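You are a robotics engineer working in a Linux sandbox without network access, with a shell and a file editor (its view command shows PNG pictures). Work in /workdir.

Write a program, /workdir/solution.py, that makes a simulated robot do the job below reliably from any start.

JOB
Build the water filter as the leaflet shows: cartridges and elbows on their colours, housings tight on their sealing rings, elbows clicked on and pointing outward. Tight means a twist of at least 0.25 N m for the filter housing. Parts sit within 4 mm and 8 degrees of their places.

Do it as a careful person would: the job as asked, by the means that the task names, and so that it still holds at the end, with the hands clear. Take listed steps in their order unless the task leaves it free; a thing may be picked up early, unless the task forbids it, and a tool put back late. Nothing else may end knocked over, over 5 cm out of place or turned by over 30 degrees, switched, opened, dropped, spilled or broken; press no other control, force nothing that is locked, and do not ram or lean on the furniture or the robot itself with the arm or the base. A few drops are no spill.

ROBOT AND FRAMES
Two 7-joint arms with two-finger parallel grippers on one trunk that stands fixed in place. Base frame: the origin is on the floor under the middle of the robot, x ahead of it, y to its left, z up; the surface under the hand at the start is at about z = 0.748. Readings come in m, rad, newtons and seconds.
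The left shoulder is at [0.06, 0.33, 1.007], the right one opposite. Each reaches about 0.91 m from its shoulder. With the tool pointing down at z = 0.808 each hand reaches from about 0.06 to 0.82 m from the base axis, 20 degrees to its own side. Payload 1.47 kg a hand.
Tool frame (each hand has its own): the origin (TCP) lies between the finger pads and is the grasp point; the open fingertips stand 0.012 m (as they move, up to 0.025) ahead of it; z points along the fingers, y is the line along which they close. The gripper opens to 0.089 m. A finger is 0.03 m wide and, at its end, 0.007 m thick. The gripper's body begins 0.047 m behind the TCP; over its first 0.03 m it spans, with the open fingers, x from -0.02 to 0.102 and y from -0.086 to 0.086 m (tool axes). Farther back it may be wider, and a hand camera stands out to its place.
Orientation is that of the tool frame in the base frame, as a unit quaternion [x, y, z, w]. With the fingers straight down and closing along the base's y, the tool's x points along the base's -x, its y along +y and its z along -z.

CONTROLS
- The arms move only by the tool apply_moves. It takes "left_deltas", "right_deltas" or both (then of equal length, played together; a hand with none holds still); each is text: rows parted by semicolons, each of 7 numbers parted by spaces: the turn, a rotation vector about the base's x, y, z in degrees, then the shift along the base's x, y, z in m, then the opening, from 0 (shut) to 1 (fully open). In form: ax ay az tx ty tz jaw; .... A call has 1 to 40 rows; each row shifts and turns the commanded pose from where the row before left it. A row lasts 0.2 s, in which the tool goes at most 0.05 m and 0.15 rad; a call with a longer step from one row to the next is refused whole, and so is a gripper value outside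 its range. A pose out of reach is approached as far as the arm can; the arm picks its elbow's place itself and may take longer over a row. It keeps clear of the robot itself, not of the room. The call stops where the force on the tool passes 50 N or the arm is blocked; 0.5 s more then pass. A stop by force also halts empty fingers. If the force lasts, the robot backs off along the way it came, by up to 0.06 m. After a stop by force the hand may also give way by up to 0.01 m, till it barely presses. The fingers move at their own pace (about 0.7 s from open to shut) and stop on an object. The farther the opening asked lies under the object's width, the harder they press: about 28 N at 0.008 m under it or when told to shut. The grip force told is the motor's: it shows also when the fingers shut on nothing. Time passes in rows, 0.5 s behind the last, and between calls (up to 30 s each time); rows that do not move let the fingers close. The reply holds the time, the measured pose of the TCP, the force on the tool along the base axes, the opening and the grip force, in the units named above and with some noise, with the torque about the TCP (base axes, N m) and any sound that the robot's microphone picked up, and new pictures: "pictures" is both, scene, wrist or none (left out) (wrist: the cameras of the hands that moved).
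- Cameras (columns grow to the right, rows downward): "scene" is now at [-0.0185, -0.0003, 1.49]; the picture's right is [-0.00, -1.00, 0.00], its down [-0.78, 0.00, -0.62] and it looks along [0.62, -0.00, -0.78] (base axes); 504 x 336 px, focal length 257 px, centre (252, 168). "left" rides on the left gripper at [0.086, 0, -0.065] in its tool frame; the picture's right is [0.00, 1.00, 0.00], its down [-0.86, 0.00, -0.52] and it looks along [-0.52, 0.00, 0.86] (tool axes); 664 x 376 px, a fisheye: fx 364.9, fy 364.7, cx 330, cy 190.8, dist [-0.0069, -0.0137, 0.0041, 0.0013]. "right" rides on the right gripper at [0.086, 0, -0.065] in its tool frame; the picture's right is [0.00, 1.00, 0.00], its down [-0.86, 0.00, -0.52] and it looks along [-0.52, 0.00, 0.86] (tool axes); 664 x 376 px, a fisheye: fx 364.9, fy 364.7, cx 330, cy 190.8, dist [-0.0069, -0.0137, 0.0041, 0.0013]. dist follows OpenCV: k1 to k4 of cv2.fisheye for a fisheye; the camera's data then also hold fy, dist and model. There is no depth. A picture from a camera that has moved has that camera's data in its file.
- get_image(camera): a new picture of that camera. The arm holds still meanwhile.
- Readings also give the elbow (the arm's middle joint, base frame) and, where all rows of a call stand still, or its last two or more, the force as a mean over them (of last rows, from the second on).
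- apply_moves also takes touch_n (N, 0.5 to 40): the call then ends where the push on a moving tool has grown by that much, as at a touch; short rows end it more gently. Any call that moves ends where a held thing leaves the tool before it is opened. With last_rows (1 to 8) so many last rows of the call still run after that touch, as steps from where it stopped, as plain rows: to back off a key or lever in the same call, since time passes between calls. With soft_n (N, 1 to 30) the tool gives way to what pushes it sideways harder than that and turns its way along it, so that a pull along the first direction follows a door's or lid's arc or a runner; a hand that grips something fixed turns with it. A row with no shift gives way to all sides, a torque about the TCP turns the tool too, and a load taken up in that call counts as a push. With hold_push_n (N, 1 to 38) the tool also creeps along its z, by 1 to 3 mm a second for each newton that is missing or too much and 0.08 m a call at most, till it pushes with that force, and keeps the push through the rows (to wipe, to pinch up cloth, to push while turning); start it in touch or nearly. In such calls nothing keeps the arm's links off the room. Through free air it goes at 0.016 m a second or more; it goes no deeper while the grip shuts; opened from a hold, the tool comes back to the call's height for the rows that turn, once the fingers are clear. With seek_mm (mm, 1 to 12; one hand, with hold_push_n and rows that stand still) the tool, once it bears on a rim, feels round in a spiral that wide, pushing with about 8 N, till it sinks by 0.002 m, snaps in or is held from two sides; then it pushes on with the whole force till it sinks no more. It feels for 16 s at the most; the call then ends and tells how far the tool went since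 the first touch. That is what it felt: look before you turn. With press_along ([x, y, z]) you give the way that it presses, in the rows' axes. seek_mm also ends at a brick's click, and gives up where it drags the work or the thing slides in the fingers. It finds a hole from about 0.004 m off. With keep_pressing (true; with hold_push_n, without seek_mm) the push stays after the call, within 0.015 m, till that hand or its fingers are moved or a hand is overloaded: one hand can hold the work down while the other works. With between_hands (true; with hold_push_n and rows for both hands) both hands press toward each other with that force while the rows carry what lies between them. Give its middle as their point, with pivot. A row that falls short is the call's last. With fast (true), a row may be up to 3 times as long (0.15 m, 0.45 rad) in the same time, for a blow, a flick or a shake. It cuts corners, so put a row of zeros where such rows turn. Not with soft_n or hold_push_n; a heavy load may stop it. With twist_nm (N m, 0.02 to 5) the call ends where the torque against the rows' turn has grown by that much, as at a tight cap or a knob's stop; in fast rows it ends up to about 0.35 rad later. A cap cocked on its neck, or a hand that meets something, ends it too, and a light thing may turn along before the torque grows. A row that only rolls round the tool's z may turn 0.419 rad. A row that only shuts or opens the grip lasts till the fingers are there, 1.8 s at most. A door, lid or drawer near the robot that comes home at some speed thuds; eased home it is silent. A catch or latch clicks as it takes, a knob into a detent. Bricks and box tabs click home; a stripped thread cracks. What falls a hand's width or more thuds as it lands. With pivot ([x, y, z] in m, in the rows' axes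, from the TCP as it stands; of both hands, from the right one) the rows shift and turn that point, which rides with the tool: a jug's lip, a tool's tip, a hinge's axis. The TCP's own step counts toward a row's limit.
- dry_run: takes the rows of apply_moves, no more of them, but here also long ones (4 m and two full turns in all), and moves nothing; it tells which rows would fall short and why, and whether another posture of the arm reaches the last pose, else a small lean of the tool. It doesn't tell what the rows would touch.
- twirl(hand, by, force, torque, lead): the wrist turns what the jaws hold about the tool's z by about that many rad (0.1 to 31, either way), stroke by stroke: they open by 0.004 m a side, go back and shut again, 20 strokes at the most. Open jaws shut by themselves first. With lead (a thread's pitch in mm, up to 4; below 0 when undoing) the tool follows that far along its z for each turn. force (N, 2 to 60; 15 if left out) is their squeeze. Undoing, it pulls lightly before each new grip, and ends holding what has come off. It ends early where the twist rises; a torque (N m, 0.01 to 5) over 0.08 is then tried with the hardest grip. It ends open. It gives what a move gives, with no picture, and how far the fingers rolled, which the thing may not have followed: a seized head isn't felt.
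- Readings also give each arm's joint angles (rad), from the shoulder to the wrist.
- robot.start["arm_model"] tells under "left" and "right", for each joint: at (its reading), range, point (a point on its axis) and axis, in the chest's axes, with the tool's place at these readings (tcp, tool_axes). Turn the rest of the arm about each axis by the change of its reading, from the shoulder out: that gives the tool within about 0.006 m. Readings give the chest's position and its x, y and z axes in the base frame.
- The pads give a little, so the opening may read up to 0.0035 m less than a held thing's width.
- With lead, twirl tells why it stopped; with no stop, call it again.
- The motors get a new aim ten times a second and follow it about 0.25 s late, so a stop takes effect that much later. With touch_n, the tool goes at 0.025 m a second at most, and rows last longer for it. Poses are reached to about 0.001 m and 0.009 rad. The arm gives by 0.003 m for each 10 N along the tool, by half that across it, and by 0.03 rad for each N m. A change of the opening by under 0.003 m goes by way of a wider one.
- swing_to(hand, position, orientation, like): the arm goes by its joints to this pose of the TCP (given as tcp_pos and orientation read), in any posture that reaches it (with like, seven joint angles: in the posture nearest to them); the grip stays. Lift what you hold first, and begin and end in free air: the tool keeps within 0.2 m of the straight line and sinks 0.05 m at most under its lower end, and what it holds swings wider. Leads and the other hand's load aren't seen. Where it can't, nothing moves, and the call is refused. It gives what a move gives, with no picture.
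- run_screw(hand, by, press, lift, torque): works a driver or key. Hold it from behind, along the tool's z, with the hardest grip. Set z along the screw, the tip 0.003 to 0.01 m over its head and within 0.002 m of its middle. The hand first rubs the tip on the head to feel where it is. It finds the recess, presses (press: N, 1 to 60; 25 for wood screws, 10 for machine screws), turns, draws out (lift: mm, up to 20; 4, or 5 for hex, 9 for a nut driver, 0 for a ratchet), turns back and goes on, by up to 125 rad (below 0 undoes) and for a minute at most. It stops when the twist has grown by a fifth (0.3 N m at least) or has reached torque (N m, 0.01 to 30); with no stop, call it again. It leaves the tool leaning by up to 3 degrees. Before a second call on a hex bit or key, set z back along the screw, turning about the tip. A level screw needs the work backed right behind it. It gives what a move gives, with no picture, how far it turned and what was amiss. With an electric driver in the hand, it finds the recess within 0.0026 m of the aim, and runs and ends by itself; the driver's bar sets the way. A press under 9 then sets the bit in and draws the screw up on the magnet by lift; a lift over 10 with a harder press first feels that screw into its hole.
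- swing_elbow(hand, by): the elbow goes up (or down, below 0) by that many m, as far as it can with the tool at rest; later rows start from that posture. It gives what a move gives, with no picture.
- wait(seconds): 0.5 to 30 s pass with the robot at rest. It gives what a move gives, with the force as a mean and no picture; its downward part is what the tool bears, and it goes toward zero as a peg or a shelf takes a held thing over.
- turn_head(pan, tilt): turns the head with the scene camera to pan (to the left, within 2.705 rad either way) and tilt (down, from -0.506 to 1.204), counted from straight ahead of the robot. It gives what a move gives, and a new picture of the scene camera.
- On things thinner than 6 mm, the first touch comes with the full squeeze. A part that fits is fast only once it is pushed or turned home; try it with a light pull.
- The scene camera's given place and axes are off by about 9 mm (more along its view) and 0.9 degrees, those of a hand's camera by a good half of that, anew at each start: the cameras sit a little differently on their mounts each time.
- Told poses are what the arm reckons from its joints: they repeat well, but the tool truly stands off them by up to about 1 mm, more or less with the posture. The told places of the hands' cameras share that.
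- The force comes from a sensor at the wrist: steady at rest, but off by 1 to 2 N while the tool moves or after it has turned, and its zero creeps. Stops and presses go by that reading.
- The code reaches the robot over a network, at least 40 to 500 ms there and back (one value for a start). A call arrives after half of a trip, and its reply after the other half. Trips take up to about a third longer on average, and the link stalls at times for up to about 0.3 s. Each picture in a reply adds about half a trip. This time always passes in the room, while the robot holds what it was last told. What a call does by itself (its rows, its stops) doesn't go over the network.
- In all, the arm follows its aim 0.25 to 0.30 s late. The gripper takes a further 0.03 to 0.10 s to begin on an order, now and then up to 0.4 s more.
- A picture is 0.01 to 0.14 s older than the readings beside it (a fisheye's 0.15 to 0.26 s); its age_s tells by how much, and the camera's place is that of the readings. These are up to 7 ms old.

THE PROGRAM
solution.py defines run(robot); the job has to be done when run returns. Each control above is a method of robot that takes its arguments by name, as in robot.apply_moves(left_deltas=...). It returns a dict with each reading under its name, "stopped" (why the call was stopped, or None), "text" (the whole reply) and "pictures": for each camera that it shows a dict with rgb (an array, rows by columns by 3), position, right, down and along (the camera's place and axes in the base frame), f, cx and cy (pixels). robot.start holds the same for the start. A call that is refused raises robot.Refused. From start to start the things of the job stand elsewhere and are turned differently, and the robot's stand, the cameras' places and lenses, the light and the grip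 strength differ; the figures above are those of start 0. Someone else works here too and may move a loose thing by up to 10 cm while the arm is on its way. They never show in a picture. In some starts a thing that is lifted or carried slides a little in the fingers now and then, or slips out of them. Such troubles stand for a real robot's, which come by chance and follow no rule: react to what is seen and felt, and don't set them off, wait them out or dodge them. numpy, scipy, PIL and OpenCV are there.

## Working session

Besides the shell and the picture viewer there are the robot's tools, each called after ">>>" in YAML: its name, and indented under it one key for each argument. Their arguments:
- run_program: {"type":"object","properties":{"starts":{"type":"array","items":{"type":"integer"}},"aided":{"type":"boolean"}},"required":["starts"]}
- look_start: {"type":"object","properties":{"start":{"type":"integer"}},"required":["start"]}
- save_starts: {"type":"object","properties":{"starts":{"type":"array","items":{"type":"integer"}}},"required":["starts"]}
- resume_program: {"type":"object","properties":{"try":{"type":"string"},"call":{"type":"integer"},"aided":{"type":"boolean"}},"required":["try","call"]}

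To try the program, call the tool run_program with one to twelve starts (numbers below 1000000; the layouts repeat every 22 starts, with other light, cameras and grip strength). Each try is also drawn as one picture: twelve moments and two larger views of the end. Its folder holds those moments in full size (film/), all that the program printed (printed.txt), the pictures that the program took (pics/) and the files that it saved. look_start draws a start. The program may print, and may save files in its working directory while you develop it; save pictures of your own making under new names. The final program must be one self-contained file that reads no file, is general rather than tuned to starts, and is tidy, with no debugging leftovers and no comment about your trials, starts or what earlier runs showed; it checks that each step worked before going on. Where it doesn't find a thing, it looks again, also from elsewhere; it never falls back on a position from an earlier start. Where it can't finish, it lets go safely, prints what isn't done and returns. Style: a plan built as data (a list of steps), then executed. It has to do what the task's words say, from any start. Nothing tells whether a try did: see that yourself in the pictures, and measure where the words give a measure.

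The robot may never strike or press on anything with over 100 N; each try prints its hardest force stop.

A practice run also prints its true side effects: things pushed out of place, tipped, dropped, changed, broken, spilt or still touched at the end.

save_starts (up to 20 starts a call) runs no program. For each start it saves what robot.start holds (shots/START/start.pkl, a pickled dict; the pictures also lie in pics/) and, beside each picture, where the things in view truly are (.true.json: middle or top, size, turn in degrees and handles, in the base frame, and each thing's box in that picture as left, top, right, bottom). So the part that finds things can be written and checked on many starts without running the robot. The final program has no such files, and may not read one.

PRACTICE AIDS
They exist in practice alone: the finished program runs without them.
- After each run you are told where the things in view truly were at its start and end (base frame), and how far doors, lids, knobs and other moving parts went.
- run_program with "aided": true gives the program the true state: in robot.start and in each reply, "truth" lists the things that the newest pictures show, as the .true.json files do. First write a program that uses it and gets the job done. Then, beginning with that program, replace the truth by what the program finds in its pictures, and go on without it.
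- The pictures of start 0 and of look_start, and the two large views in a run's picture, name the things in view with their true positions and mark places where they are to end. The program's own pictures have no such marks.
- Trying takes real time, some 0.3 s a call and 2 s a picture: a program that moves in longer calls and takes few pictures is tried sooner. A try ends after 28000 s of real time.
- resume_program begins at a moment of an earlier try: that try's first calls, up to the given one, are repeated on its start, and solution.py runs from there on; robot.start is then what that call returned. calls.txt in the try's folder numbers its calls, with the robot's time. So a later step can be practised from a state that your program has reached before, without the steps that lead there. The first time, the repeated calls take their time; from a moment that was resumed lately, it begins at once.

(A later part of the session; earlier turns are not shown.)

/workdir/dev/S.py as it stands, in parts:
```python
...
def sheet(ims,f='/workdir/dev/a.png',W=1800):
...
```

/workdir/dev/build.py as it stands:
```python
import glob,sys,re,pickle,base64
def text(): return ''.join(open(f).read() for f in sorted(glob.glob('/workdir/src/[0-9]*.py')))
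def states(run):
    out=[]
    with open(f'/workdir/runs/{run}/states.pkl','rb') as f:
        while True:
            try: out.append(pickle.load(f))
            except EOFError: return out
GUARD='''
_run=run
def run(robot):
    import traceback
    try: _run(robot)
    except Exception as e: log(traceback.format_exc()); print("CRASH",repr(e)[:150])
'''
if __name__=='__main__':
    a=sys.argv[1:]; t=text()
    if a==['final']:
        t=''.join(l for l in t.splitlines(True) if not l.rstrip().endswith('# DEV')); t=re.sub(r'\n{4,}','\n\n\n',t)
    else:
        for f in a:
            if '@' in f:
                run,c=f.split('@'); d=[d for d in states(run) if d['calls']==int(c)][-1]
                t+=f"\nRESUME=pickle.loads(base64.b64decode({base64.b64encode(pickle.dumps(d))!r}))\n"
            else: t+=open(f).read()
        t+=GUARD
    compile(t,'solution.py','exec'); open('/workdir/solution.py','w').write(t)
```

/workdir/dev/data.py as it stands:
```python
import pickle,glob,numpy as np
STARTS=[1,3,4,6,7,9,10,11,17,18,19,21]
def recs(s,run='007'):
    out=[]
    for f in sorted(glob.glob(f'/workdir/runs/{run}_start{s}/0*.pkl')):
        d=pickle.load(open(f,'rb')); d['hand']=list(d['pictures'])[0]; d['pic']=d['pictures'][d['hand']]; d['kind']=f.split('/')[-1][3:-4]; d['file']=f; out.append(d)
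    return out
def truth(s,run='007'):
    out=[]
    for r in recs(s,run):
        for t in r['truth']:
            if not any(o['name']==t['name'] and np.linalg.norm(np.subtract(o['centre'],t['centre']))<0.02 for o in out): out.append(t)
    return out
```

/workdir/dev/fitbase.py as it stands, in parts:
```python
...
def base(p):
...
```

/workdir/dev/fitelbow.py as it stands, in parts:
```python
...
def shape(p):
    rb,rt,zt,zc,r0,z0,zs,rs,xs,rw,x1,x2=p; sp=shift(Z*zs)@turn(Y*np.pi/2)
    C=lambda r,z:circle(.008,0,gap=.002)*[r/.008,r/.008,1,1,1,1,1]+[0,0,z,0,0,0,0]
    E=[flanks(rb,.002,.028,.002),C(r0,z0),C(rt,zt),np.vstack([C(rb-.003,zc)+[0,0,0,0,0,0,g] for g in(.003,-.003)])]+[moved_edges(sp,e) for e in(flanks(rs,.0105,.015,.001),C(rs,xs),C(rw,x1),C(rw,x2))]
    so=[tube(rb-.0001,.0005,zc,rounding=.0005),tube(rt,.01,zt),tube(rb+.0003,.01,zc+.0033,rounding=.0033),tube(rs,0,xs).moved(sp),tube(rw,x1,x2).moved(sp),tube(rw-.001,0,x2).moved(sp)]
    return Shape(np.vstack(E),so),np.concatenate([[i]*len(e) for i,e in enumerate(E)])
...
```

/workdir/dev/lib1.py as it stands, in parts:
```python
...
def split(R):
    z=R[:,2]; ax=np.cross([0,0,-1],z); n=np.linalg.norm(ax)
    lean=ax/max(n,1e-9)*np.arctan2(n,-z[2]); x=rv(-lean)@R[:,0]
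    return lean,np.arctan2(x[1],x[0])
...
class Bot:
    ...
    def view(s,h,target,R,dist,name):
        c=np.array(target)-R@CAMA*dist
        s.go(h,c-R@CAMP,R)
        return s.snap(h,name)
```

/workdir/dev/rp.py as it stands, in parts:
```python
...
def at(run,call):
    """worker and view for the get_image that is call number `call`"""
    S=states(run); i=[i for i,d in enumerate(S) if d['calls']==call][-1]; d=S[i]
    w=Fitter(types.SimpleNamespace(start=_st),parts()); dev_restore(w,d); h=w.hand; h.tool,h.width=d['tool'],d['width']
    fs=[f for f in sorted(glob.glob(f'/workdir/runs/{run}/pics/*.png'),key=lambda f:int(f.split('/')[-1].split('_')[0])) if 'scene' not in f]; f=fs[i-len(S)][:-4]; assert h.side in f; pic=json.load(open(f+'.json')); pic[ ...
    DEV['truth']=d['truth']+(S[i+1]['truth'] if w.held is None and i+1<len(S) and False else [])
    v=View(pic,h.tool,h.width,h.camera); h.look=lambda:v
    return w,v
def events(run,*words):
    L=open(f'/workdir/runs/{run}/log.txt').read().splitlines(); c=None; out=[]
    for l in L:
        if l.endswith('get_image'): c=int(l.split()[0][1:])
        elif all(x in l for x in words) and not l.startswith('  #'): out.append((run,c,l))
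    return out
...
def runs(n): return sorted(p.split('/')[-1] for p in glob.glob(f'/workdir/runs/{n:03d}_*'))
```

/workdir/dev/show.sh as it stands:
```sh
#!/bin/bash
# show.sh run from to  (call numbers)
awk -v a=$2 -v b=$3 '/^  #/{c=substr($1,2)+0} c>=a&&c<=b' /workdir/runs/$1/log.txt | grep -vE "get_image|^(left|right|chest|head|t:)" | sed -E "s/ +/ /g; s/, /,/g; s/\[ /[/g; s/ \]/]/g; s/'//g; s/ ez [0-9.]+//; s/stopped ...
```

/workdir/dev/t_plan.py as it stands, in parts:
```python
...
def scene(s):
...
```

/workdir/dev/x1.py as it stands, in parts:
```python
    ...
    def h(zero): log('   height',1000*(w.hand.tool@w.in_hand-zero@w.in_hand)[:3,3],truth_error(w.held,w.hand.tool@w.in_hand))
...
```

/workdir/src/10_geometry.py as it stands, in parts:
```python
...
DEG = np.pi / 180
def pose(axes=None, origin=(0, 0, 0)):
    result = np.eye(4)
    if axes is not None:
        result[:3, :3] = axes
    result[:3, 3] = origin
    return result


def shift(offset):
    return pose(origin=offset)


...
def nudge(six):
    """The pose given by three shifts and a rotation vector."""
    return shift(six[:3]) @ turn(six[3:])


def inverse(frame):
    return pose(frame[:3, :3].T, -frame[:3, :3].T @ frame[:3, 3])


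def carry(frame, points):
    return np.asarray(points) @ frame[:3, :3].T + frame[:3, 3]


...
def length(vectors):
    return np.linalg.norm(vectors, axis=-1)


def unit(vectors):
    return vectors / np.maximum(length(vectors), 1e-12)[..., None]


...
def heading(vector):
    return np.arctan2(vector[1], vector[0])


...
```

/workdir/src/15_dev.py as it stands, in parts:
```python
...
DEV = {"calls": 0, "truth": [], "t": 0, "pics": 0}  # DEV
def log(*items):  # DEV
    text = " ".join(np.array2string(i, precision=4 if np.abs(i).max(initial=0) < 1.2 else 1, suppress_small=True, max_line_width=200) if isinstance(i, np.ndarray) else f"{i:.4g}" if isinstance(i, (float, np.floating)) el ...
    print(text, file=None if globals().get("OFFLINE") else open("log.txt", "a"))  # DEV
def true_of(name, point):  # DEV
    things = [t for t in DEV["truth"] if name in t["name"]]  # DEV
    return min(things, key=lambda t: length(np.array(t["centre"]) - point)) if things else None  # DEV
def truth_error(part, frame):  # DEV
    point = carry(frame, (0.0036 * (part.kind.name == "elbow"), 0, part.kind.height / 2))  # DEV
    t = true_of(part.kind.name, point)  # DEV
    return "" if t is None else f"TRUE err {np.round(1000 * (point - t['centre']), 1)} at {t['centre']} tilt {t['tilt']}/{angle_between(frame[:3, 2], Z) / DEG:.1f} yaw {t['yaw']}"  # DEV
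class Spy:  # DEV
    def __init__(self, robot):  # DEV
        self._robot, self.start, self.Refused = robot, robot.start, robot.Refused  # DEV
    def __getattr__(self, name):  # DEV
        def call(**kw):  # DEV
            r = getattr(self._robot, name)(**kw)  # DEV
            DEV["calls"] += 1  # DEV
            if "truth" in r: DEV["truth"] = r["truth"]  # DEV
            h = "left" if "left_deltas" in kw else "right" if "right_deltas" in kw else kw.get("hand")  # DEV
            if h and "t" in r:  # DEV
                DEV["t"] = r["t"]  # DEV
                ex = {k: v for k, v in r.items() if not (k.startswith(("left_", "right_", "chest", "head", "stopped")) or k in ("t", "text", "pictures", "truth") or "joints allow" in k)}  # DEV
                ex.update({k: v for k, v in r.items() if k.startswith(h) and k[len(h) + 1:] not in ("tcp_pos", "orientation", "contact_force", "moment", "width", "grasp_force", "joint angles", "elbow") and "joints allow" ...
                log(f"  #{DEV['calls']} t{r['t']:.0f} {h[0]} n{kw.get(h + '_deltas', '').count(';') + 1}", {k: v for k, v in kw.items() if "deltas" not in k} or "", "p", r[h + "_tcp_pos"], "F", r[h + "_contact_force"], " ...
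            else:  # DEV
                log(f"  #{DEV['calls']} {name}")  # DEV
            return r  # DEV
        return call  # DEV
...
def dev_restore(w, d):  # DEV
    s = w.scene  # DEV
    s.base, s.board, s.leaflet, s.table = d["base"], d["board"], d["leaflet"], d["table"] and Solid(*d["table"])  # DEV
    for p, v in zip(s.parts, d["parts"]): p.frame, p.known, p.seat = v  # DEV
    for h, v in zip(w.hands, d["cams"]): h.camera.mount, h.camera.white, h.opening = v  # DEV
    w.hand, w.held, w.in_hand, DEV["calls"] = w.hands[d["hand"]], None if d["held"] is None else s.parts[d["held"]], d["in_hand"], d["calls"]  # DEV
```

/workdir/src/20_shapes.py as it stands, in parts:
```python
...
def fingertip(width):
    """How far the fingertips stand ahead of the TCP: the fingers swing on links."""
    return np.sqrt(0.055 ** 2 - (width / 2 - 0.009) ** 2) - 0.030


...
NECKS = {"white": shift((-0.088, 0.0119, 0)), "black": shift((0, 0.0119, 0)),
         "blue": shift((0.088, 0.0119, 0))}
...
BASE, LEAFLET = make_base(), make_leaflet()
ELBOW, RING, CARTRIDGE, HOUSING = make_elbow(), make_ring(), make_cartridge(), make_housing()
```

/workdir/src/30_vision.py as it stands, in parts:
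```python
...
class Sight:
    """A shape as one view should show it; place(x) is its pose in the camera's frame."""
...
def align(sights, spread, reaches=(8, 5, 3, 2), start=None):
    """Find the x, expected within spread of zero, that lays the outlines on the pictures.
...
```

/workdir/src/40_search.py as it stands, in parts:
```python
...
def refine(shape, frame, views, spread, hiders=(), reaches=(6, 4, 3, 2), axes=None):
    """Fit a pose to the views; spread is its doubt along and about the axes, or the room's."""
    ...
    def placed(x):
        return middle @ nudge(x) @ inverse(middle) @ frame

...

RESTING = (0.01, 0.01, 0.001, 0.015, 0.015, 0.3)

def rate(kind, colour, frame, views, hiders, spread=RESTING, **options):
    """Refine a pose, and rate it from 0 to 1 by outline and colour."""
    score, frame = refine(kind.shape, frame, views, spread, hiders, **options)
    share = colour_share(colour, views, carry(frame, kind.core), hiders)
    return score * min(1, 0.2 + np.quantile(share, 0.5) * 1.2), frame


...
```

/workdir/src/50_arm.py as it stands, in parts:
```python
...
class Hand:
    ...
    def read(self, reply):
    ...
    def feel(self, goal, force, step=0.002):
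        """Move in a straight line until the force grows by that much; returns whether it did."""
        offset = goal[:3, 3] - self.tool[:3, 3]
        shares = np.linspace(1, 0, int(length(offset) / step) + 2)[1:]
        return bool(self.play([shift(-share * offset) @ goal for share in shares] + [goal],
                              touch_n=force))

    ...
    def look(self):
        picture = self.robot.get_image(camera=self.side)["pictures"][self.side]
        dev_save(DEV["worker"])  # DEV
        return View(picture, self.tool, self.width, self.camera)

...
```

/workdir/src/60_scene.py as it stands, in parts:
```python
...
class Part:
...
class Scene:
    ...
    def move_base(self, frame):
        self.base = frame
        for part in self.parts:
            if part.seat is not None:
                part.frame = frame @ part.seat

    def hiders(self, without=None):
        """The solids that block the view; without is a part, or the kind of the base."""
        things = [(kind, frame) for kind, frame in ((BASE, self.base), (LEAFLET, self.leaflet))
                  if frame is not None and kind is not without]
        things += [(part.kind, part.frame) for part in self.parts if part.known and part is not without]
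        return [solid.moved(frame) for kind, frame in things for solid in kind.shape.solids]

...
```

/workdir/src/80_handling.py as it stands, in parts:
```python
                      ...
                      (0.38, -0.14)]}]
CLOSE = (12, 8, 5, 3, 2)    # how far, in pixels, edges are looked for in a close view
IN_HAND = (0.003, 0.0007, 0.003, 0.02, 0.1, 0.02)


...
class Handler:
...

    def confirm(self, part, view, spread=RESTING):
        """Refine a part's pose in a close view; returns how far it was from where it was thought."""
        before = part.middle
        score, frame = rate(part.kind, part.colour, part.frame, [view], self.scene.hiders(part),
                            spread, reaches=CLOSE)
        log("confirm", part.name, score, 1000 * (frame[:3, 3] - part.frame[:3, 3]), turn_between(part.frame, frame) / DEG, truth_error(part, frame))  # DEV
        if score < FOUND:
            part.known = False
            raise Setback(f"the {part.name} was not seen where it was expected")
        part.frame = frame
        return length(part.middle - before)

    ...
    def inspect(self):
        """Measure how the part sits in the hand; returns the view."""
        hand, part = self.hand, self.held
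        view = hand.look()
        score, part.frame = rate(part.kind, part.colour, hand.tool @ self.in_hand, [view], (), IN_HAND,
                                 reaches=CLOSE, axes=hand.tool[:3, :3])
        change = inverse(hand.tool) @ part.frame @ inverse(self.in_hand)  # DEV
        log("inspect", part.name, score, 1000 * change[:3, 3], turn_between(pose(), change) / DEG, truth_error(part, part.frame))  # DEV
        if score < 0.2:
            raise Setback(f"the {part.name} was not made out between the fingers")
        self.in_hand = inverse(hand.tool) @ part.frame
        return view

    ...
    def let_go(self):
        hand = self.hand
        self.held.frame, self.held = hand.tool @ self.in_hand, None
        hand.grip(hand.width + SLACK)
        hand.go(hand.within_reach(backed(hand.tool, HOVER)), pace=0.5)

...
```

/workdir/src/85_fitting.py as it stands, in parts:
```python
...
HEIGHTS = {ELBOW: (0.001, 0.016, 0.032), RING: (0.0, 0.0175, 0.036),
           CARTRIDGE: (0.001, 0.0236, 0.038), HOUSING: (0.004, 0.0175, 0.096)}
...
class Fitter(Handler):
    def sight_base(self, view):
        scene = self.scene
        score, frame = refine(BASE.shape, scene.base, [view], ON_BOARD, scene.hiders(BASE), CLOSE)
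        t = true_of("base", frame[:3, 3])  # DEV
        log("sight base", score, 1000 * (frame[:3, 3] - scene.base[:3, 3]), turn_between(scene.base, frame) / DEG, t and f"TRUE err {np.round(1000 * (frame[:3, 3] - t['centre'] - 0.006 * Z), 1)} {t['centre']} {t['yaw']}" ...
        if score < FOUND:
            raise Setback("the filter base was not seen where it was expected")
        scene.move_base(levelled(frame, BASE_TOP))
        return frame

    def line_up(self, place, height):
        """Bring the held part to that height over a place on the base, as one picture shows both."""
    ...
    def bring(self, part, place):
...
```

```bash
cd /workdir; cat dev/S.py dev/mock.py dev/mont.py; ls runs; ls runs/010_* | head -40; ls start0 start0/pics
```

```text
import glob as _g
OFFLINE=True
for _f in sorted(_g.glob('/workdir/src/[0-9]*.py')): exec(compile(open(_f).read(),_f,'exec'),globals())
def mkview(r,mount=np.eye(4),white=np.full(3,170.)):
    h=r['hand']; st=r['state']
    return View(r['pic'],pose(Rotation.from_quat(st[h+'_orientation']).as_matrix(),st[h+'_tcp_pos']),st[h+'_width'],Camera(mount,white))
def draw(sight,x,sc=3,crop=True,pad=20,gamma=0.7):
    sight.match(x,2)
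    im=(255*(np.clip(sight.view.image,0,255)/255)**gamma).astype(np.uint8)[...,::-1]
    p=sight.pixels
    lo=np.maximum(p.min(0)-pad,0).astype(int) if crop and len(p) else np.zeros(2,int); hi=(p.max(0)+pad).astype(int) if crop and len(p) else np.array([664,376])
    im=cv2.resize(im[lo[1]:hi[1],lo[0]:hi[0]],None,fx=sc,fy=sc,interpolation=cv2.INTER_CUBIC)
    for q,o,w in zip(p,sight.offsets,sight.weights):
        cv2.circle(im,tuple((((q-lo+0.5)*sc-0.5)*16).astype(int)),20,(0,255,0) if abs(o)<1 and w>0.5 else (0,0,255),-1,cv2.LINE_AA,4)
    return im
def sheet(ims,f='/workdir/dev/a.png',W=1800):
    rows=[[]];w=0
    for i in ims:
        if w+i.shape[1]>W and rows[-1]: rows.append([]);w=0
        rows[-1].append(i);w+=i.shape[1]
    W=max(sum(i.shape[1] for i in r) for r in rows)
    out=[]
    for r in rows:
        H=max(i.shape[0] for i in r); a=np.hstack([cv2.copyMakeBorder(i,0,H-i.shape[0],0,0,0) for i in r]); out.append(cv2.copyMakeBorder(a,0,0,0,W-a.shape[1],0))
    cv2.imwrite(f,np.vstack(out))
import sys,pickle,os,numpy as np,common
OFFLINE=True
exec(compile(open('/workdir/solution.py').read(),'/workdir/solution.py','exec'))
s=int(sys.argv[1]); d=pickle.load(open(f'/workdir/dev/scene{s}.pkl','rb'))
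import data; PIC=data.recs(1)[0]['pic']
class Robot:
    class Refused(Exception): pass
    def __init__(self):
        self.start=common.load(s); self.r=dict(self.start)
    def apply_moves(self,**kw):
        r=self.r; r['stopped']=None
        for h in('left','right'):
            if h+'_deltas' not in kw: continue
            rows=np.array([[float(v) for v in row.split()] for row in kw[h+'_deltas'].split(';')]); assert len(rows)<=40
            if (length(rows[:,:3]).max()>.15/DEG) or length(rows[:,3:6]).max()>.05 or not 0<=rows[:,6].min()<=rows[:,6].max()<=1: raise self.Refused(str(rows))
            R=Rotation.from_quat(r[h+'_orientation'])
            for row in rows: R=Rotation.from_rotvec(row[:3]*DEG)*R
            r[h+'_orientation']=R.as_quat().tolist(); r[h+'_tcp_pos']=(r[h+'_tcp_pos']+rows[:,3:6].sum(0)).round(4).tolist()
            j=rows[-1,6]*.0887
            if j<.001:
                if r[h+'_grasp_force']<5: r[h+'_width']-=SLACK; r[h+'_grasp_force']=28
            else: r[h+'_width']=j; r[h+'_grasp_force']=0
            r['t']+=.2*len(rows)+1
            if r[h+'_grasp_force']>5 and ('touch_n' in kw or 'twist_nm' in kw and np.random.rand()<.3): r['stopped']='the force on the tool changed by as much as was asked'
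        return dict(r)
    def get_image(self,camera): return {'pictures':{camera:PIC},'stopped':None}
def rate(kind,colour,frame,*a,**k): return .9,frame
def refine(shape,frame,*a,**k): return .9,frame
def fit_fingers(*a): pass
def calibrate(c,v,b): return b
Scene.find_base=lambda self,*a:self.move_base(d['base'])
def ff(self,v): self.board,self.leaflet,self.table=d['board'],d['leaflet'],Solid(*d['table'])
Scene.find_fixtures=ff
def fp(self,*a):
    names=['red elbow','blue elbow','white cartridge','black cartridge','blue cartridge']+['ring']*3+['housing']*3; left=list(zip(names,d['parts']))
    for p in self.parts:
        k=[i for i,(n,f) in enumerate(left) if n in p.name][0]; f=left.pop(k)[1]
        if not p.known: p.frame,p.known=f,True
Scene.find_parts=fp
run(Robot())
import sys,cv2,numpy as np,pickle
# usage: mont.py out cols scale flip files...
out,cols,sc,flip=sys.argv[1],int(sys.argv[2]),float(sys.argv[3]),int(sys.argv[4])
ims=[]
for f in sys.argv[5:]:
    if f.endswith('.pkl'):
        d=pickle.load(open(f,'rb')); 
        im=(list(d['pictures'].values())[0]['rgb'] if 'pictures' in d else d['rgb'])[...,::-1].copy()
    else: im=cv2.imread(f)
    if flip: im=im[::-1,::-1].copy()
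    im=cv2.resize(im,None,fx=sc,fy=sc,interpolation=cv2.INTER_CUBIC if sc>1 else cv2.INTER_AREA)
    cv2.putText(im,f.split('/')[-1][:-4],(3,14),0,0.5,(0,255,255),1)
    ims.append(im)
H=max(i.shape[0] for i in ims);W=max(i.shape[1] for i in ims)
ims=[cv2.copyMakeBorder(i,0,H-i.shape[0],0,W-i.shape[1],0) for i in ims]
while len(ims)%cols: ims.append(ims[0]*0)
cv2.imwrite(out,np.vstack([np.hstack(ims[i:i+cols]) for i in range(0,len(ims),cols)]))
002_start1
004_start0
005_start0
006_start0
007_start1
007_start10
007_start11
007_start17
007_start18
007_start19
007_start21
007_start3
007_start4
007_start6
007_start7
007_start9
008_start0
008_start1
008_start3
009_start0
009_start10
009_start3
009_start7
010_start0
010_start10
010_start3
010_start7
runs/010_start0:
calls.txt
film
film.png
log.txt
pics
printed.txt
solution.py
states.pkl

runs/010_start10:
calls.txt
film
film.png
log.txt
pics
printed.txt
solution.py
states.pkl

runs/010_start3:
calls.txt
film
film.png
log.txt
pics
printed.txt
solution.py
states.pkl

runs/010_start7:
calls.txt
film
film.png
log.txt
pics
printed.txt
solution.py
states.pkl
start0:
pics

start0/pics:
000_left.json
000_left.png
000_right.json
000_right.png
000_scene.json
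000_scene.png
```

View /workdir/start0/pics/000_scene.png

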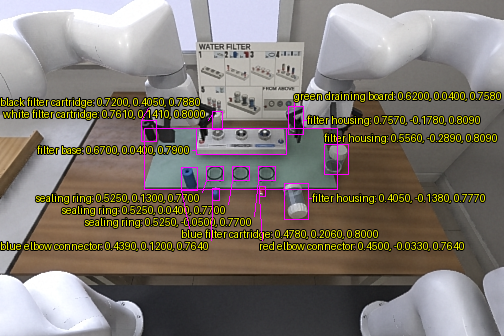

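```bash
cd /workdir; for r in 010_start0 010_start7 010_start10; do grep -n "=====" runs/$r/log.txt | tr '\n' ' '; echo; done; cd dev; export OMP_NUM_THREADS=1 OPENBLAS_NUM_THREADS=1; python - <<'E'
from rp import *
for r in runs(10):
    for e in events(r,'ring'):
        if e[2].startswith(('confirm','inspect','VERIFY')): print(e[0][4:],e[1],e[2][:170])
E
```

```text
39:===== red elbow 102:===== blue elbow 162:===== ring 191:===== blue cartridge 218:===== housing 
39:===== red elbow 98:===== blue elbow 161:===== ring 191:===== blue cartridge 220:===== housing 
39:===== red elbow 121:===== blue elbow 202:===== ring 235:===== blue cartridge 264:===== housing 
start0 69 confirm ring 0.8527 [ 0.3681 -0.8443  0.04  ] [ 0.0836 -0.3885 -0.4541] TRUE err [0.3 1.1 2.2] at [0.525, -0.05, 0.77] tilt 0/0.3 yaw -90.0
start0 75 inspect ring 0.474 [ 2.2 -1.1  0.3] [ 0.4 -5.8  0. ] TRUE err [-0.1  1.6 -3.8] at [0.682, -0.047, 0.838] tilt 12/6.0 yaw -30.0
start0 78 inspect ring 0.4829 [ 2.1 -0.3 -3.8] [ 3.1 -0.1  0.3] TRUE err [0.5 4.5 0.6] at [0.682, -0.049, 0.823] tilt 13/3.0 yaw -28.0
start0 83 VERIFY ring 0.1072 [ 4.3 -0.3  2.3] [-4.   6.1 -0. ] TRUE err [-0.7 -1.6 -8.6] at [0.683, -0.05, 0.809] tilt 22/7.5 yaw -26.0
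start10 103 confirm ring 0.8932 [ 0.6 -1.4  1.1] [0.1268 0.145  0.0917] TRUE err [0.2 1.1 2.5] at [0.525, 0.0, 0.77] tilt 0/0.3 yaw -90.0
start10 110 inspect ring 0.4281 [-2.4 -0.8  3.9] [ 0.6 -6.   0. ] TRUE err [-3.3  2.  -5.2] at [0.682, 0.005, 0.835] tilt 7/6.4 yaw -131.0
start10 113 inspect ring 0.7942 [ 0.9  1.7 -7.2] [6.1 6.5 0.3] TRUE err [-0.   0.3  1.9] at [0.685, 0.001, 0.827] tilt 10/8.9 yaw -130.0
start10 121 VERIFY ring 0.7026 [-1.4 -0.7  2.9] [-4.4  2.8 -0.1] TRUE err [-1.7  2.4 -6.4] at [0.683, 0.002, 0.808] tilt 21/5.2 yaw -128.0
start7 67 confirm ring 0.8235 [ 0.3 -0.1  1.2] [ 0.1619 -0.0541  0.0881] TRUE err [ 0.7 -1.5  1.6] at [0.525, -0.15, 0.77] tilt 0/0.2 yaw -90.0
start7 72 inspect ring 0.6921 [-0.6 -0.2 -2.2] [-6.1 -0.4 -0. ] TRUE err [ 0.9 -1.8  1. ] at [0.682, -0.15, 0.836] tilt 7/6.3 yaw -51.0
start7 76 inspect ring 0.7581 [ 0.3645 -0.4456 -0.1537] [-0.7902 -0.3951 -0.0055] TRUE err [ 0.9 -1.8  1. ] at [0.682, -0.148, 0.818] tilt 1/0.7 yaw -51.0
start7 82 VERIFY ring 0.09985 [-0.5  0.5  5.4] [ 0.2  3.8 -0.1] TRUE err [ 2.6 -1.6 -5.5] at [0.681, -0.148, 0.808] tilt 20/3.7 yaw -52.0
```

```bash
cd /workdir/dev; export OMP_NUM_THREADS=1 OPENBLAS_NUM_THREADS=1; rm -f a.png; ./show.sh 010_start7 66 82; python - <<'E'
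from rp import *
ims=[]
for r,c in [('010_start7',67),('010_start7',72),('010_start7',76),('010_start7',82)]:
    w,v=at(r,c); ims.append(cv2.resize((255*(np.clip(v.image,0,255)/255)**.7).astype(np.uint8)[...,::-1],None,fx=1.35,fy=1.35))
sheet(ims)
E
```

```text
 #66 r n24 p [0.5259,-0.1513,0.8324] F [0.3,0.0,-0.2] Mz 0.0 w 0.0696 0.1 
confirm ring 0.823 [0.3 -0.1 1.2] [0.161 -0.054 0.088] TRUE err [0.7 -1.5 1.6] at [0.525,-0.15,0.77] tilt 0/0.2 yaw -90.0
 #68 r n10 {touch_n: 5} p [0.5255,-0.1514,0.7879] F [0.3,0.0,-0.1] Mz -0.01 w 0.0696 0 
 #69 r n2 p [0.5255,-0.1513,0.7881] F [0.1,0.0,0.0] Mz -0.01 w 0.0588 27.5 
 #70 r n5 p [0.5257,-0.1513,0.8333] F [-0.1,0.0,-0.4] Mz -0.01 w 0.0588 28 
 #71 r n18 p [0.6822,-0.1501,0.8512] F [0.1,0.1,0.3] Mz -0.01 w 0.0588 28.2 
inspect ring 0.692 [-0.6 -0.2 -2.2] [-6.1 -0.4 -0.] TRUE err [0.9 -1.8 1.] at [0.682,-0.15,0.836] tilt 7/6.3 yaw -51.0
sight base 0.784 [-0.174 -0.019 -1.072] [-0.038 0.318 0.012] TRUE err [0.9 -1.8 -1.1] [0.67,-0.06,0.79] -90.0
line up [-0.4 2.2 -18.3]
 #73 r n8 p [0.6835,-0.1493,0.8324] F [0.1,0.1,0.1] Mz -0.01 w 0.0588 27.8 
 #74 r n5 p [0.6823,-0.1495,0.833] F [0.1,0.0,-0.2] Mz 0.0 w 0.0588 27.7 
 #75 r n5 p [0.683,-0.1498,0.8331] F [0.1,0.0,0.0] Mz 0.0 w 0.0588 27.4 
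inspect ring 0.758 [0.364 -0.445 -0.153] [-0.790 -0.395 -0.005] TRUE err [0.9 -1.8 1.] at [0.682,-0.148,0.818] tilt 1/0.7 yaw -51.0
sight base 0.806 [0.002 0.069 -0.958] [-0.065 0.313 -0.020] TRUE err [0.9 -1.8 -1.] [0.67,-0.06,0.79] -90.0
line up [-0.287 0.084 -1.170]
 #77 r n5 p [0.6832,-0.1489,0.8321] F [0.0,0.0,-0.2] Mz -0.01 w 0.0588 27.7 
 #78 r n5 p [0.6823,-0.15,0.8318] F [0.0,0.2,0.1] Mz 0.0 w 0.0588 27.9 
 height [-0.5 -0.1 20.4] TRUE err [1.1 -1.9 0.7] at [0.681,-0.148,0.817] tilt 1/0.1 yaw -51.0
 #79 r n7 {touch_n: 2.5} p [0.6822,-0.1491,0.8275] F [0.6,1.9,-0.1] Mz 0.0 w 0.0532 28.1 TOUCH 4 
 height [-0.6 0.8 16.1] TRUE err [1. -2. -10.6] at [0.681,-0.147,0.824] tilt 26/0.1 yaw -50.0
 #80 r n2 p [0.6831,-0.1502,0.8274] F [-0.2,0.0,0.3] Mz 0.0 w 0.0632 0.1 
 #81 r n6 p [0.6859,-0.1544,0.8724] F [-0.1,-0.3,0.0] Mz -0.01 w 0.0632 0.1 
sight base 0.861 [0.3 -0.3 -1.2] [-0.107 0.191 0.123] TRUE err [1.2 -2. -1.2] [0.67,-0.06,0.79] -90.0
VERIFY ring 0.099 [-0.5 0.5 5.4] [0.2 3.8 -0.1] TRUE err [2.6 -1.6 -5.5] at [0.681,-0.148,0.808] tilt 20/3.7 yaw -52.0
===== blue cartridge
leg blue cartridge right tilt 0 w 0.034 cost 0.003 0.048 0.052 to [0.683 -0.15 0.805] [0. 0. 1.] True
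```

View /workdir/dev/a.png

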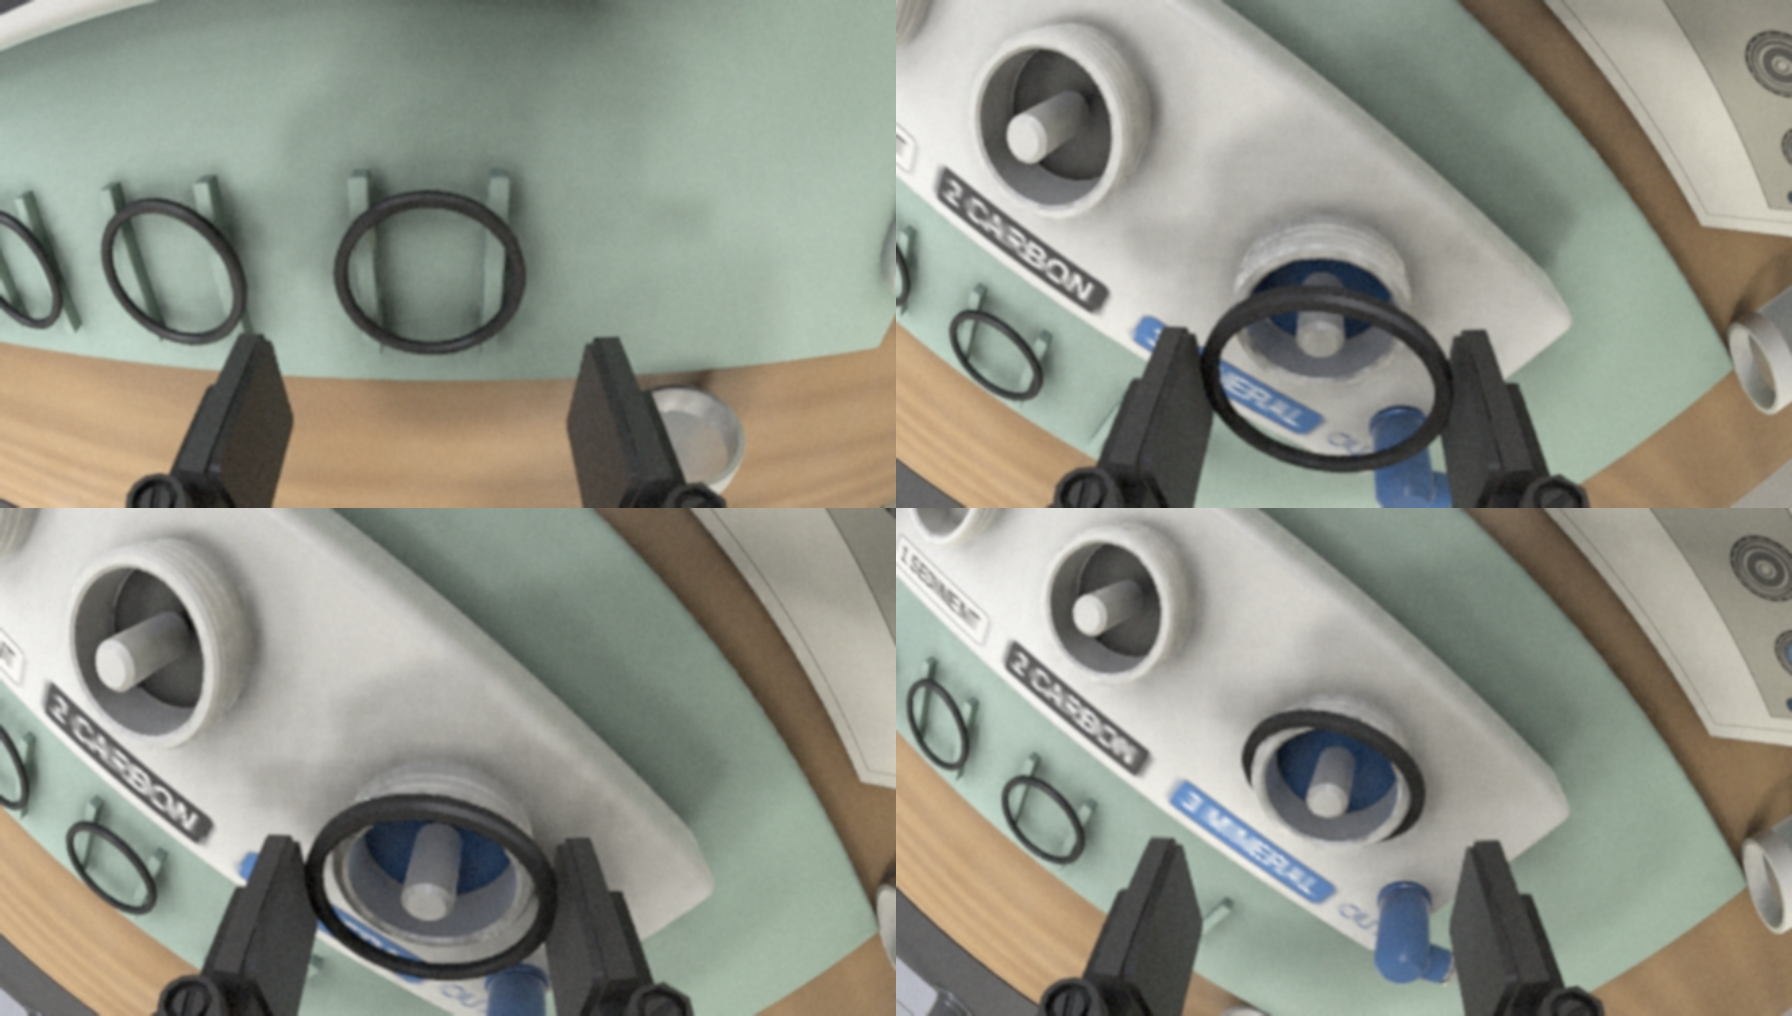

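```bash
cd /workdir/dev; export OMP_NUM_THREADS=1 OPENBLAS_NUM_THREADS=1; cat > t_close.py <<'E'
from rp import *
SP={ELBOW:(0.002,0.0005,0.002,0.02,0.06,0.2),RING:(0.002,0.0005,0.003,0.15,0.15,0.001),CARTRIDGE:(0.0015,0.0005,0.0015,0.01,0.03,0.001),HOUSING:(0.0015,0.0005,0.0015,0.01,0.03,0.001)}
def multi(part,view,frame,pivot,spread,hiders=(),tries=24,reaches=(8,5,3,2),scale=1.):
    spread=np.array(spread); placed=lambda x:pivot@nudge(x)@inverse(pivot)@frame
    s=Sight(view,part.kind.shape,lambda x:inverse(view.frame)@placed(x),hiders)
    starts=np.random.default_rng(0).normal(size=(tries,6))*spread*np.linspace(0,1.5*scale,tries)[:,None]
    fits=[align([s],spread,reaches,st) for st in starts]
    return [(sc,x,placed(x)) for x,sc in fits]
if __name__=='__main__':
  for r in runs(10):
    for _,c,l in events(r,'inspect'):
        w,v=at(r,c); p=w.held; h=w.hand; f=h.tool@w.in_hand
        y=h.tool[:3,1]; x=unit(np.cross(y,f[:3,2])); pivot=pose(np.c_[x,y,np.cross(x,y)],carry(h.tool,Z*(fingertip(h.width)-(.0045 if p.kind is RING else .014))))
        t=time.time(); F=multi(p,v,f,pivot,SP[p.kind]); t=time.time()-t
        m=[sc-.004*np.sum((x/SP[p.kind])**2) for sc,x,_ in F]; sc,x,g=F[np.argmax(m)]
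        print(r[4:],c,p.name[:9],l.split('[')[0].split()[-1],f'{F[0][0]:.2f} {sc:.2f} n{np.sum(np.array(m)>max(m)-.03)}',x[:3]*1000,x[3:]/DEG,truth_error(p,g).replace('TRUE err ','').split(' at ')[0],truth_error(p,g).split('tilt')[1],f'{heading(g[:3,0])/DEG:.0f}' if p.kind is ELBOW else '',f'{t:.1f}s')
E
python t_close.py
```

```text
start0 35 red elbow 0.7957 0.79 0.79 n14 [ 1.1 -0.5 -0.1] [ 0.4 -0.4 -1.4] [-0.1  0.7  0.8]  1/0.7 yaw -92.0 88 0.2s
start0 37 red elbow 0.7819 0.76 0.78 n9 [ 1.  -0.  -0.5] [-0.2  0.2 -1.7] [0.2 0.6 1.2]  0/0.3 yaw -90.0 88 0.2s
start0 55 blue elbo 0.6371 0.68 0.69 n10 [1.6 0.2 0.1] [-0.1 -0.1 -0.8] [0.3 1.3 0.6]  1/0.7 yaw -91.0 -91 0.2s
start0 58 blue elbo 0.5942 0.69 0.69 n15 [ 1.5 -0.3 -0.8] [-0.  -0.8 -0.6] [-0.6  2.1  0.8]  0/0.7 yaw -91.0 -91 0.2s
start0 75 ring 0.474 0.45 0.76 n3 [ 0.  -0.3  4.7] [-12.3  -0.1   0. ] [0.4 0.6 1.1]  12/12.4 yaw -30.0  0.1s
start0 78 ring 0.4829 0.47 0.74 n4 [0.8 0.6 4.5] [-11.4   4.8  -0. ] [0.8 1.4 1.3]  13/12.4 yaw -28.0  0.1s
start0 90 blue cart 0.7976 0.79 0.80 n19 [ 0.7 -1.8 -0.3] [-0.1 -0.   0. ] [0.1 1.9 1. ]  1/0.6 yaw 93.0  0.1s
start0 92 blue cart 0.6692 0.86 0.86 n16 [-0.   0.1  0.2] [0. 0. 0.] [0.1 0.7 0.7]  0/0.3 yaw 93.0  0.1s
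start0 106 housing 0.6905 0.69 0.69 n23 [ 1.4  0.2 -0.5] [ 0.3  1.  -0. ] [0.8 0.2 0.4]  1/1.5 yaw -96.0  0.3s
start0 112 housing 0.5862 0.59 0.59 n22 [0.1 0.4 0.1] [0.  0.1 0. ] [ 1.3 -0.1  0.3]  1/0.2 yaw -96.0  0.3s
start0 115 housing 0.6037 0.60 0.60 n23 [-0.2 -0.2 -0.1] [ 0.1  0.  -0. ] [ 0.6 -0.   0.5]  1/0.2 yaw -97.0  0.3s
start10 35 red elbow 0.7411 0.83 0.84 n7 [-2.   0.6  2.1] [0.7 0.7 0.6] [0.3 0.8 0.4]  1/0.9 yaw -179.0 1 0.2s
start10 50 red elbow 0.6146 0.73 0.74 n11 [-0.2 -0.2 -1.1] [-0.5  0.  -1. ] [-0.1  0.3  0.9]  1/0.2 yaw -90.0 89 0.2s
start10 53 red elbow 0.6249 0.61 0.64 n8 [ 1.1  0.1 -1.1] [ 0.3 -0.1  0.5] [0.7 0.8 1. ]  0/0.2 yaw -90.0 90 0.2s
start10 73 blue elbo 0.6353 0.74 0.77 n7 [ 1.1 -0.4 -0.8] [-0.9  0.1 -1.1] [-0.4  2.6  1.5]  1/1.0 yaw -2.0 -1 0.2s
start10 84 blue elbo 0.3668 0.35 0.65 n1 [2.5 0.2 0.1] [  1.7  -1.2 -13.2] [-0.7  1.3  1. ]  2/2.2 yaw -104.0 -103 0.2s
start10 89 blue elbo 0.3284 0.34 0.60 n2 [ 2.   0.2 -1.3] [  2.1  -3.5 -11.9] [-0.7  0.7  1.1]  5/4.0 yaw -103.0 -102 0.2s
start10 110 ring 0.4281 0.41 0.77 n4 [ 0.7 -1.3  3.5] [-7.5  1.4 -0. ] [-0.4  0.1  2. ]  7/7.6 yaw -131.0  0.1s
start10 113 ring 0.7942 0.42 0.83 n5 [-2.1  0.1  7.7] [-6.8  6.6  0. ] [-0.1  0.2  1.9]  10/9.4 yaw -130.0  0.1s
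start10 129 blue cart 0.7568 0.75 0.75 n14 [ 0.3 -1.3 -0.2] [ 0.1  0.4 -0. ] [-0.1  0.7  1.7]  0/0.5 yaw -170.0  0.1s
start10 131 blue cart 0.6978 0.70 0.71 n14 [-0.   0.2  0. ] [-0.2 -0.1  0. ] [-0.1  0.6  1.7]  0/0.2 yaw -170.0  0.1s
start10 147 housing 0.4739 0.48 0.48 n21 [-1.  -0.6 -0.1] [-0.2  0.2 -0. ] [-1.   1.4  0.6]  1/0.5 yaw -108.0  0.3s
start10 153 housing 0.5645 0.56 0.57 n21 [-0.2 -0.3  0. ] [0.1 0.  0. ] [0.2 1.2 0.8]  1/0.4 yaw -108.0  0.3s
start10 159 housing 0.5698 0.57 0.57 n21 [-0.4  0.8 -0.1] [-0.3 -0.8 -0. ] [-0.8  0.5  0.9]  1/0.9 yaw -108.0  0.3s
start3 31 red elbow 0.5256 0.70 0.71 n14 [ 0.2  1.2 -0.1] [-0.4  0.5  1. ] [ 0.4 -1.7  0.6]  1/0.6 yaw 1.0 -179 0.2s
start3 46 red elbow 0.5458 0.68 0.70 n13 [ 0.3  0.2 -1.5] [ 1.  -0.1 -0.5] [-0.1 -0.5  0.4]  0/1.0 yaw -87.0 93 0.2s
start3 48 red elbow 0.53 0.67 0.67 n15 [ 1.4  0.  -1.2] [ 0.4  0.5 -0.5] [ 0.  -0.2  0.1]  0/0.4 yaw -87.0 93 0.2s
start3 65 blue elbo 0.6976 0.77 0.79 n13 [0.5 0.7 0.4] [ 0.7 -0.6  0.6] [ 1.5 -2.9  0.3]  1/0.9 yaw -179.0 -179 0.2s
start7 31 red elbow 0.3691 0.35 0.51 n1 [-1.1  1.   0.3] [  1.1   0.4 -11.8] [ 1.5 -1.5 -1. ]  5/1.7 yaw -103.0 78 0.2s
start7 34 red elbow 0.427 0.44 0.68 n1 [ 0.2 -0.1 -0.2] [  0.7  -2.7 -11.3] [ 1.  -1.7 -0.3]  4/2.8 yaw -102.0 79 0.2s
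start7 51 blue elbo 0.4434 0.41 0.81 n6 [ 1.  -0.2 -0.9] [-1.  -0.5 12.3] [ 0.6 -1.1  0.4]  1/1.0 yaw -77.0 -78 0.2s
start7 53 blue elbo 0.4157 0.36 0.78 n7 [ 1.  -0.  -0.8] [-0.4  1.  13.8] [ 0.1 -1.   0.3]  1/1.3 yaw -76.0 -77 0.2s
start7 72 ring 0.6921 0.48 0.68 n1 [1.  1.2 1.6] [ 7.  -1.6 -0. ] [ 0.5 -1.8  0.3]  7/7.3 yaw -51.0  0.1s
start7 76 ring 0.7581 0.76 0.77 n11 [-0.2 -0.3  0.1] [ 1.  -0.5 -0. ] [ 0.9 -1.8  1. ]  1/0.9 yaw -51.0  0.1s
start7 90 blue cart 0.6683 0.64 0.75 n5 [-0.4  2.2 -0.2] [-0.2  0.3  0. ] [ 1.2 -1.5 -0.5]  1/0.8 yaw -89.0  0.1s
start7 93 blue cart 0.6648 0.66 0.72 n1 [-1.7  0.2  0.3] [-0.3 -1.9  0. ] [ 0.3 -2.2 -0.9]  2/2.1 yaw -89.0  0.1s
start7 108 housing 0.5665 0.57 0.57 n23 [-0.5  0.6 -0.2] [ 0.1 -0.2 -0. ] [ 0.4 -0.6 -0. ]  90/90.3 yaw -149.0  0.2s
start7 123 housing 0.6442 0.64 0.65 n22 [ 0.8  0.9 -1.4] [-0.1  0.1 -0. ] [ 1.3 -1.1 -0.5]  1/0.6 yaw 147.0  0.3s
start7 129 housing 0.5401 0.54 0.55 n21 [ 0.3 -0.  -0.2] [ 0.1  0.4 -0. ] [ 0.4 -1.8 -0.5]  0/0.8 yaw 147.0  0.3s
start7 132 housing 0.5545 0.55 0.57 n21 [-0.6  0.1  0. ] [-0.1 -0.8  0. ] [ 0.8 -1.7  0. ]  1/0.7 yaw 148.0  0.3s
```

```bash
cd /workdir; export OMP_NUM_THREADS=1 OPENBLAS_NUM_THREADS=1; python - <<'E'
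import re
def sub(f,a,b):
    t=open(f).read(); assert t.count(a)==1,(f,a,t.count(a)); open(f,'w').write(t.replace(a,b))
t=open('src/40_search.py').read()
a=t.index('def refine('); b=t.index('RESTING =')
t=t[:a]+'''def refine(shape, frame, views, spread, hiders=(), reaches=(6, 4, 3, 2), pivot=None, tries=0):
    """Fit a pose to the views; spread is its doubt along and about the axes of the pivot.

    With tries, the fit is also begun from that many scattered poses, and again round the best."""
    pivot = shift(carry(frame, shape.edges[:, :3].mean(0))) if pivot is None else pivot
    rest = inverse(pivot) @ frame
    sights = [Sight(view, shape, lambda x, seen=inverse(view.frame) @ pivot: seen @ nudge(x) @ rest,
                    hiders) for view in views]
    x, score = align(sights, spread, reaches)
    scatter = np.random.default_rng(0).normal(size=(tries, 6)) * spread
    for offsets in (scatter * np.linspace(0.3, 1.8, tries)[:, None], 0.3 * scatter[::4]):
        fits = [(x, score)] + [align(sights, spread, reaches, x + offset) for offset in offsets]
        x, score = max(fits, key=lambda fit: fit[1] - 0.03 * np.log(6 + length(fit[0] / spread) ** 2))
    return score, pivot @ nudge(x) @ rest


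'''+t[b:]
open('src/40_search.py','w').write(t)
sub('src/80_handling.py','IN_HAND = (0.003, 0.0007, 0.003, 0.02, 0.1, 0.02)\n','''IN_HAND = {ELBOW: (0.002, 0.0007, 0.002, 0.02, 0.06, 0.2),
           RING: (0.002, 0.0007, 0.003, 0.15, 0.15, 0.001),
           CARTRIDGE: (0.002, 0.001, 0.002, 0.01, 0.04, 0.001),
           HOUSING: (0.002, 0.001, 0.002, 0.01, 0.04, 0.001)}
''')
sub('src/80_handling.py','''        score, part.frame = rate(part.kind, part.colour, hand.tool @ self.in_hand, [view], (), IN_HAND,
                                 reaches=CLOSE, axes=hand.tool[:3, :3])
''','''        frame, closing = hand.tool @ self.in_hand, hand.tool[:3, 1]
        front = unit(np.cross(closing, frame[:3, 2]))
        pads = pose(np.c_[front, closing, np.cross(front, closing)], carry(hand.tool, 0.013 * Z))
        score, part.frame = rate(part.kind, part.colour, frame, [view], (), IN_HAND[part.kind],
                                 reaches=CLOSE, pivot=pads, tries=120)
''')
sub('src/80_handling.py','CLOSE = (12, 8, 5, 3, 2) ','CLOSE = (8, 5, 3, 2)     ')
sub('src/80_handling.py','''                            spread, reaches=CLOSE)''','''                            spread, reaches=CLOSE, tries=32)''')
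sub('src/80_handling.py','def confirm(self, part, view, spread=RESTING)','def confirm(self, part, view, spread=(0.003, 0.003, 0.001, 0.015, 0.015, 0.15))')
sub('src/85_fitting.py','scene.hiders(BASE), CLOSE)','scene.hiders(BASE), CLOSE, tries=12)')
sub('src/15_dev.py','''.split("; the commanded")[0], ex or "")''','''.split("; the commanded")[0], ex or "", dev_watch(r[h + "_tcp_pos"]))''')
sub('src/15_dev.py','class Spy:  # DEV\n','''def dev_watch(point):  # DEV
    t = DEV.get("watch") and true_of(DEV["watch"], np.array(point))  # DEV
    return f"T{t['centre']} {t['tilt']}/{t['yaw']:.0f}" if t else ""  # DEV
class Spy:  # DEV
''')
E
cat > dev/head.py <<'E'

def parts(): return [Part('red elbow',ELBOW,'red'),Part('blue elbow',ELBOW,'blue'),Part('white cartridge',CARTRIDGE,'grey',-.2),Part('black cartridge',CARTRIDGE,'grey',-1.7),Part('blue cartridge',CARTRIDGE,'blue')]+[Part('ring',RING,'dark line') for _ in range(3)]+[Part('housing',HOUSING,'pale') for _ in range(3)]
E
cat > dev/x2.py <<'E'
def run(robot):
    w=DEV['worker']=Fitter(Spy(robot),parts()); P=w.scene.parts; dev_restore(w,RESUME); DEV['watch']='ring'
    grip=Hand.grip
    for name,sq in(('blue',.0015),('black',.003),('white',.0005)):
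      place=NECKS[name]; part=min([p for p in P[5:8] if p.seat is None],key=lambda p:length(p.middle-(w.scene.base@place)[:3,3]))
      log('=====',name,sq)
      Hand.grip=lambda self,o:grip(self,o or .059-sq)
      try:
        home,entry,over=HEIGHTS[RING]
        w.bring(part,place); hand=w.hand
        w.line_up(place,entry+.006); zero=w.line_up(place,entry+.003)
        for z in (.017,.014,.010,.004):
            hand.feel(shift(Z*z)@zero,2.5,.001)
        w.let_go(); hand.look()
      except Setback as e:
        log('SETBACK',e); w.held=None
      part.seat=place; w.scene.move_base(w.scene.base)
E
python dev/build.py dev/head.py dev/x2.py 010_start7@67; sed -n 60,70p runs/010_start7/calls.txt | cut -c1-150
```

```text
60 142.7 s apply_moves
61 144.5 s apply_moves
62 145.6 s apply_moves
63 146.8 s apply_moves
64 148.8 s apply_moves
65 148.9 s get_image
66 154.7 s apply_moves
67 154.8 s get_image
68 157.6 s apply_moves
69 159.3 s apply_moves
70 160.9 s apply_moves
```

>>> resume_program:
  try: "010_start7"
  call: 66
  aided: true

```text
start 7: the program ran to its end; ended at 266 s after 61 calls; force stops 0; side effects: none; picture: runs/011_start7/film.png
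truly, at the start (base frame, m): filter base middle [0.67, -0.06, 0.79], turned -90.0 degrees; sealing ring middle [0.525, 0.03, 0.77], turned -90.0 degrees; white filter cartridge middle [0.5, 0.221, 0.8], turned 45.0 degrees; sealing ring middle [0.525, -0.06, 0.77], turned -90.0 degrees; black filter cartridge middle [0.608, 0.302, 0.788], turned -67.0 degrees; sealing ring middle [0.525, -0.15, 0.77], turned -90.0 degrees; blue filter cartridge middle [0.525, 0.108, 0.8], turned -69.0 degrees; filter housing middle [0.54, -0.376, 0.809], turned 57.0 degrees; filter housing middle [0.403, -0.26, 0.777], turned -85.0 degrees; filter housing middle [0.823, -0.389, 0.777], turned -109.0 degrees; red elbow connector middle [0.646, -0.271, 0.776], turned -77.0 degrees; blue elbow connector middle [0.44, -0.104, 0.764], turned 17.0 degrees; green draining board middle [0.62, -0.06, 0.758], turned -90.0 degrees
truly, at the end (base frame, m): filter base middle [0.669, -0.06, 0.79], turned -90.0 degrees; sealing ring middle [0.681, 0.028, 0.798], turned -82.0 degrees; white filter cartridge middle [0.5, 0.221, 0.8], turned 45.0 degrees; sealing ring middle [0.679, -0.062, 0.809], turned -11.0 degrees; black filter cartridge middle [0.608, 0.302, 0.788], turned -67.0 degrees; sealing ring middle [0.681, -0.148, 0.798], turned -49.0 degrees; blue filter cartridge middle [0.525, 0.108, 0.8], turned -69.0 degrees; filter housing middle [0.54, -0.376, 0.809], turned 57.0 degrees; filter housing middle [0.403, -0.26, 0.777], turned -85.0 degrees; filter housing middle [0.823, -0.389, 0.777], turned -109.0 degrees; red elbow connector middle [0.66, 0.095, 0.823], turned -102.0 degrees; blue elbow connector middle [0.652, -0.211, 0.816], turned -75.0 degrees; green draining board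 middle [0.62, -0.06, 0.758], turned -90.0 degrees; water filter leaflet middle [0.89, -0.066, 0.881], turned -90.0 degrees
```

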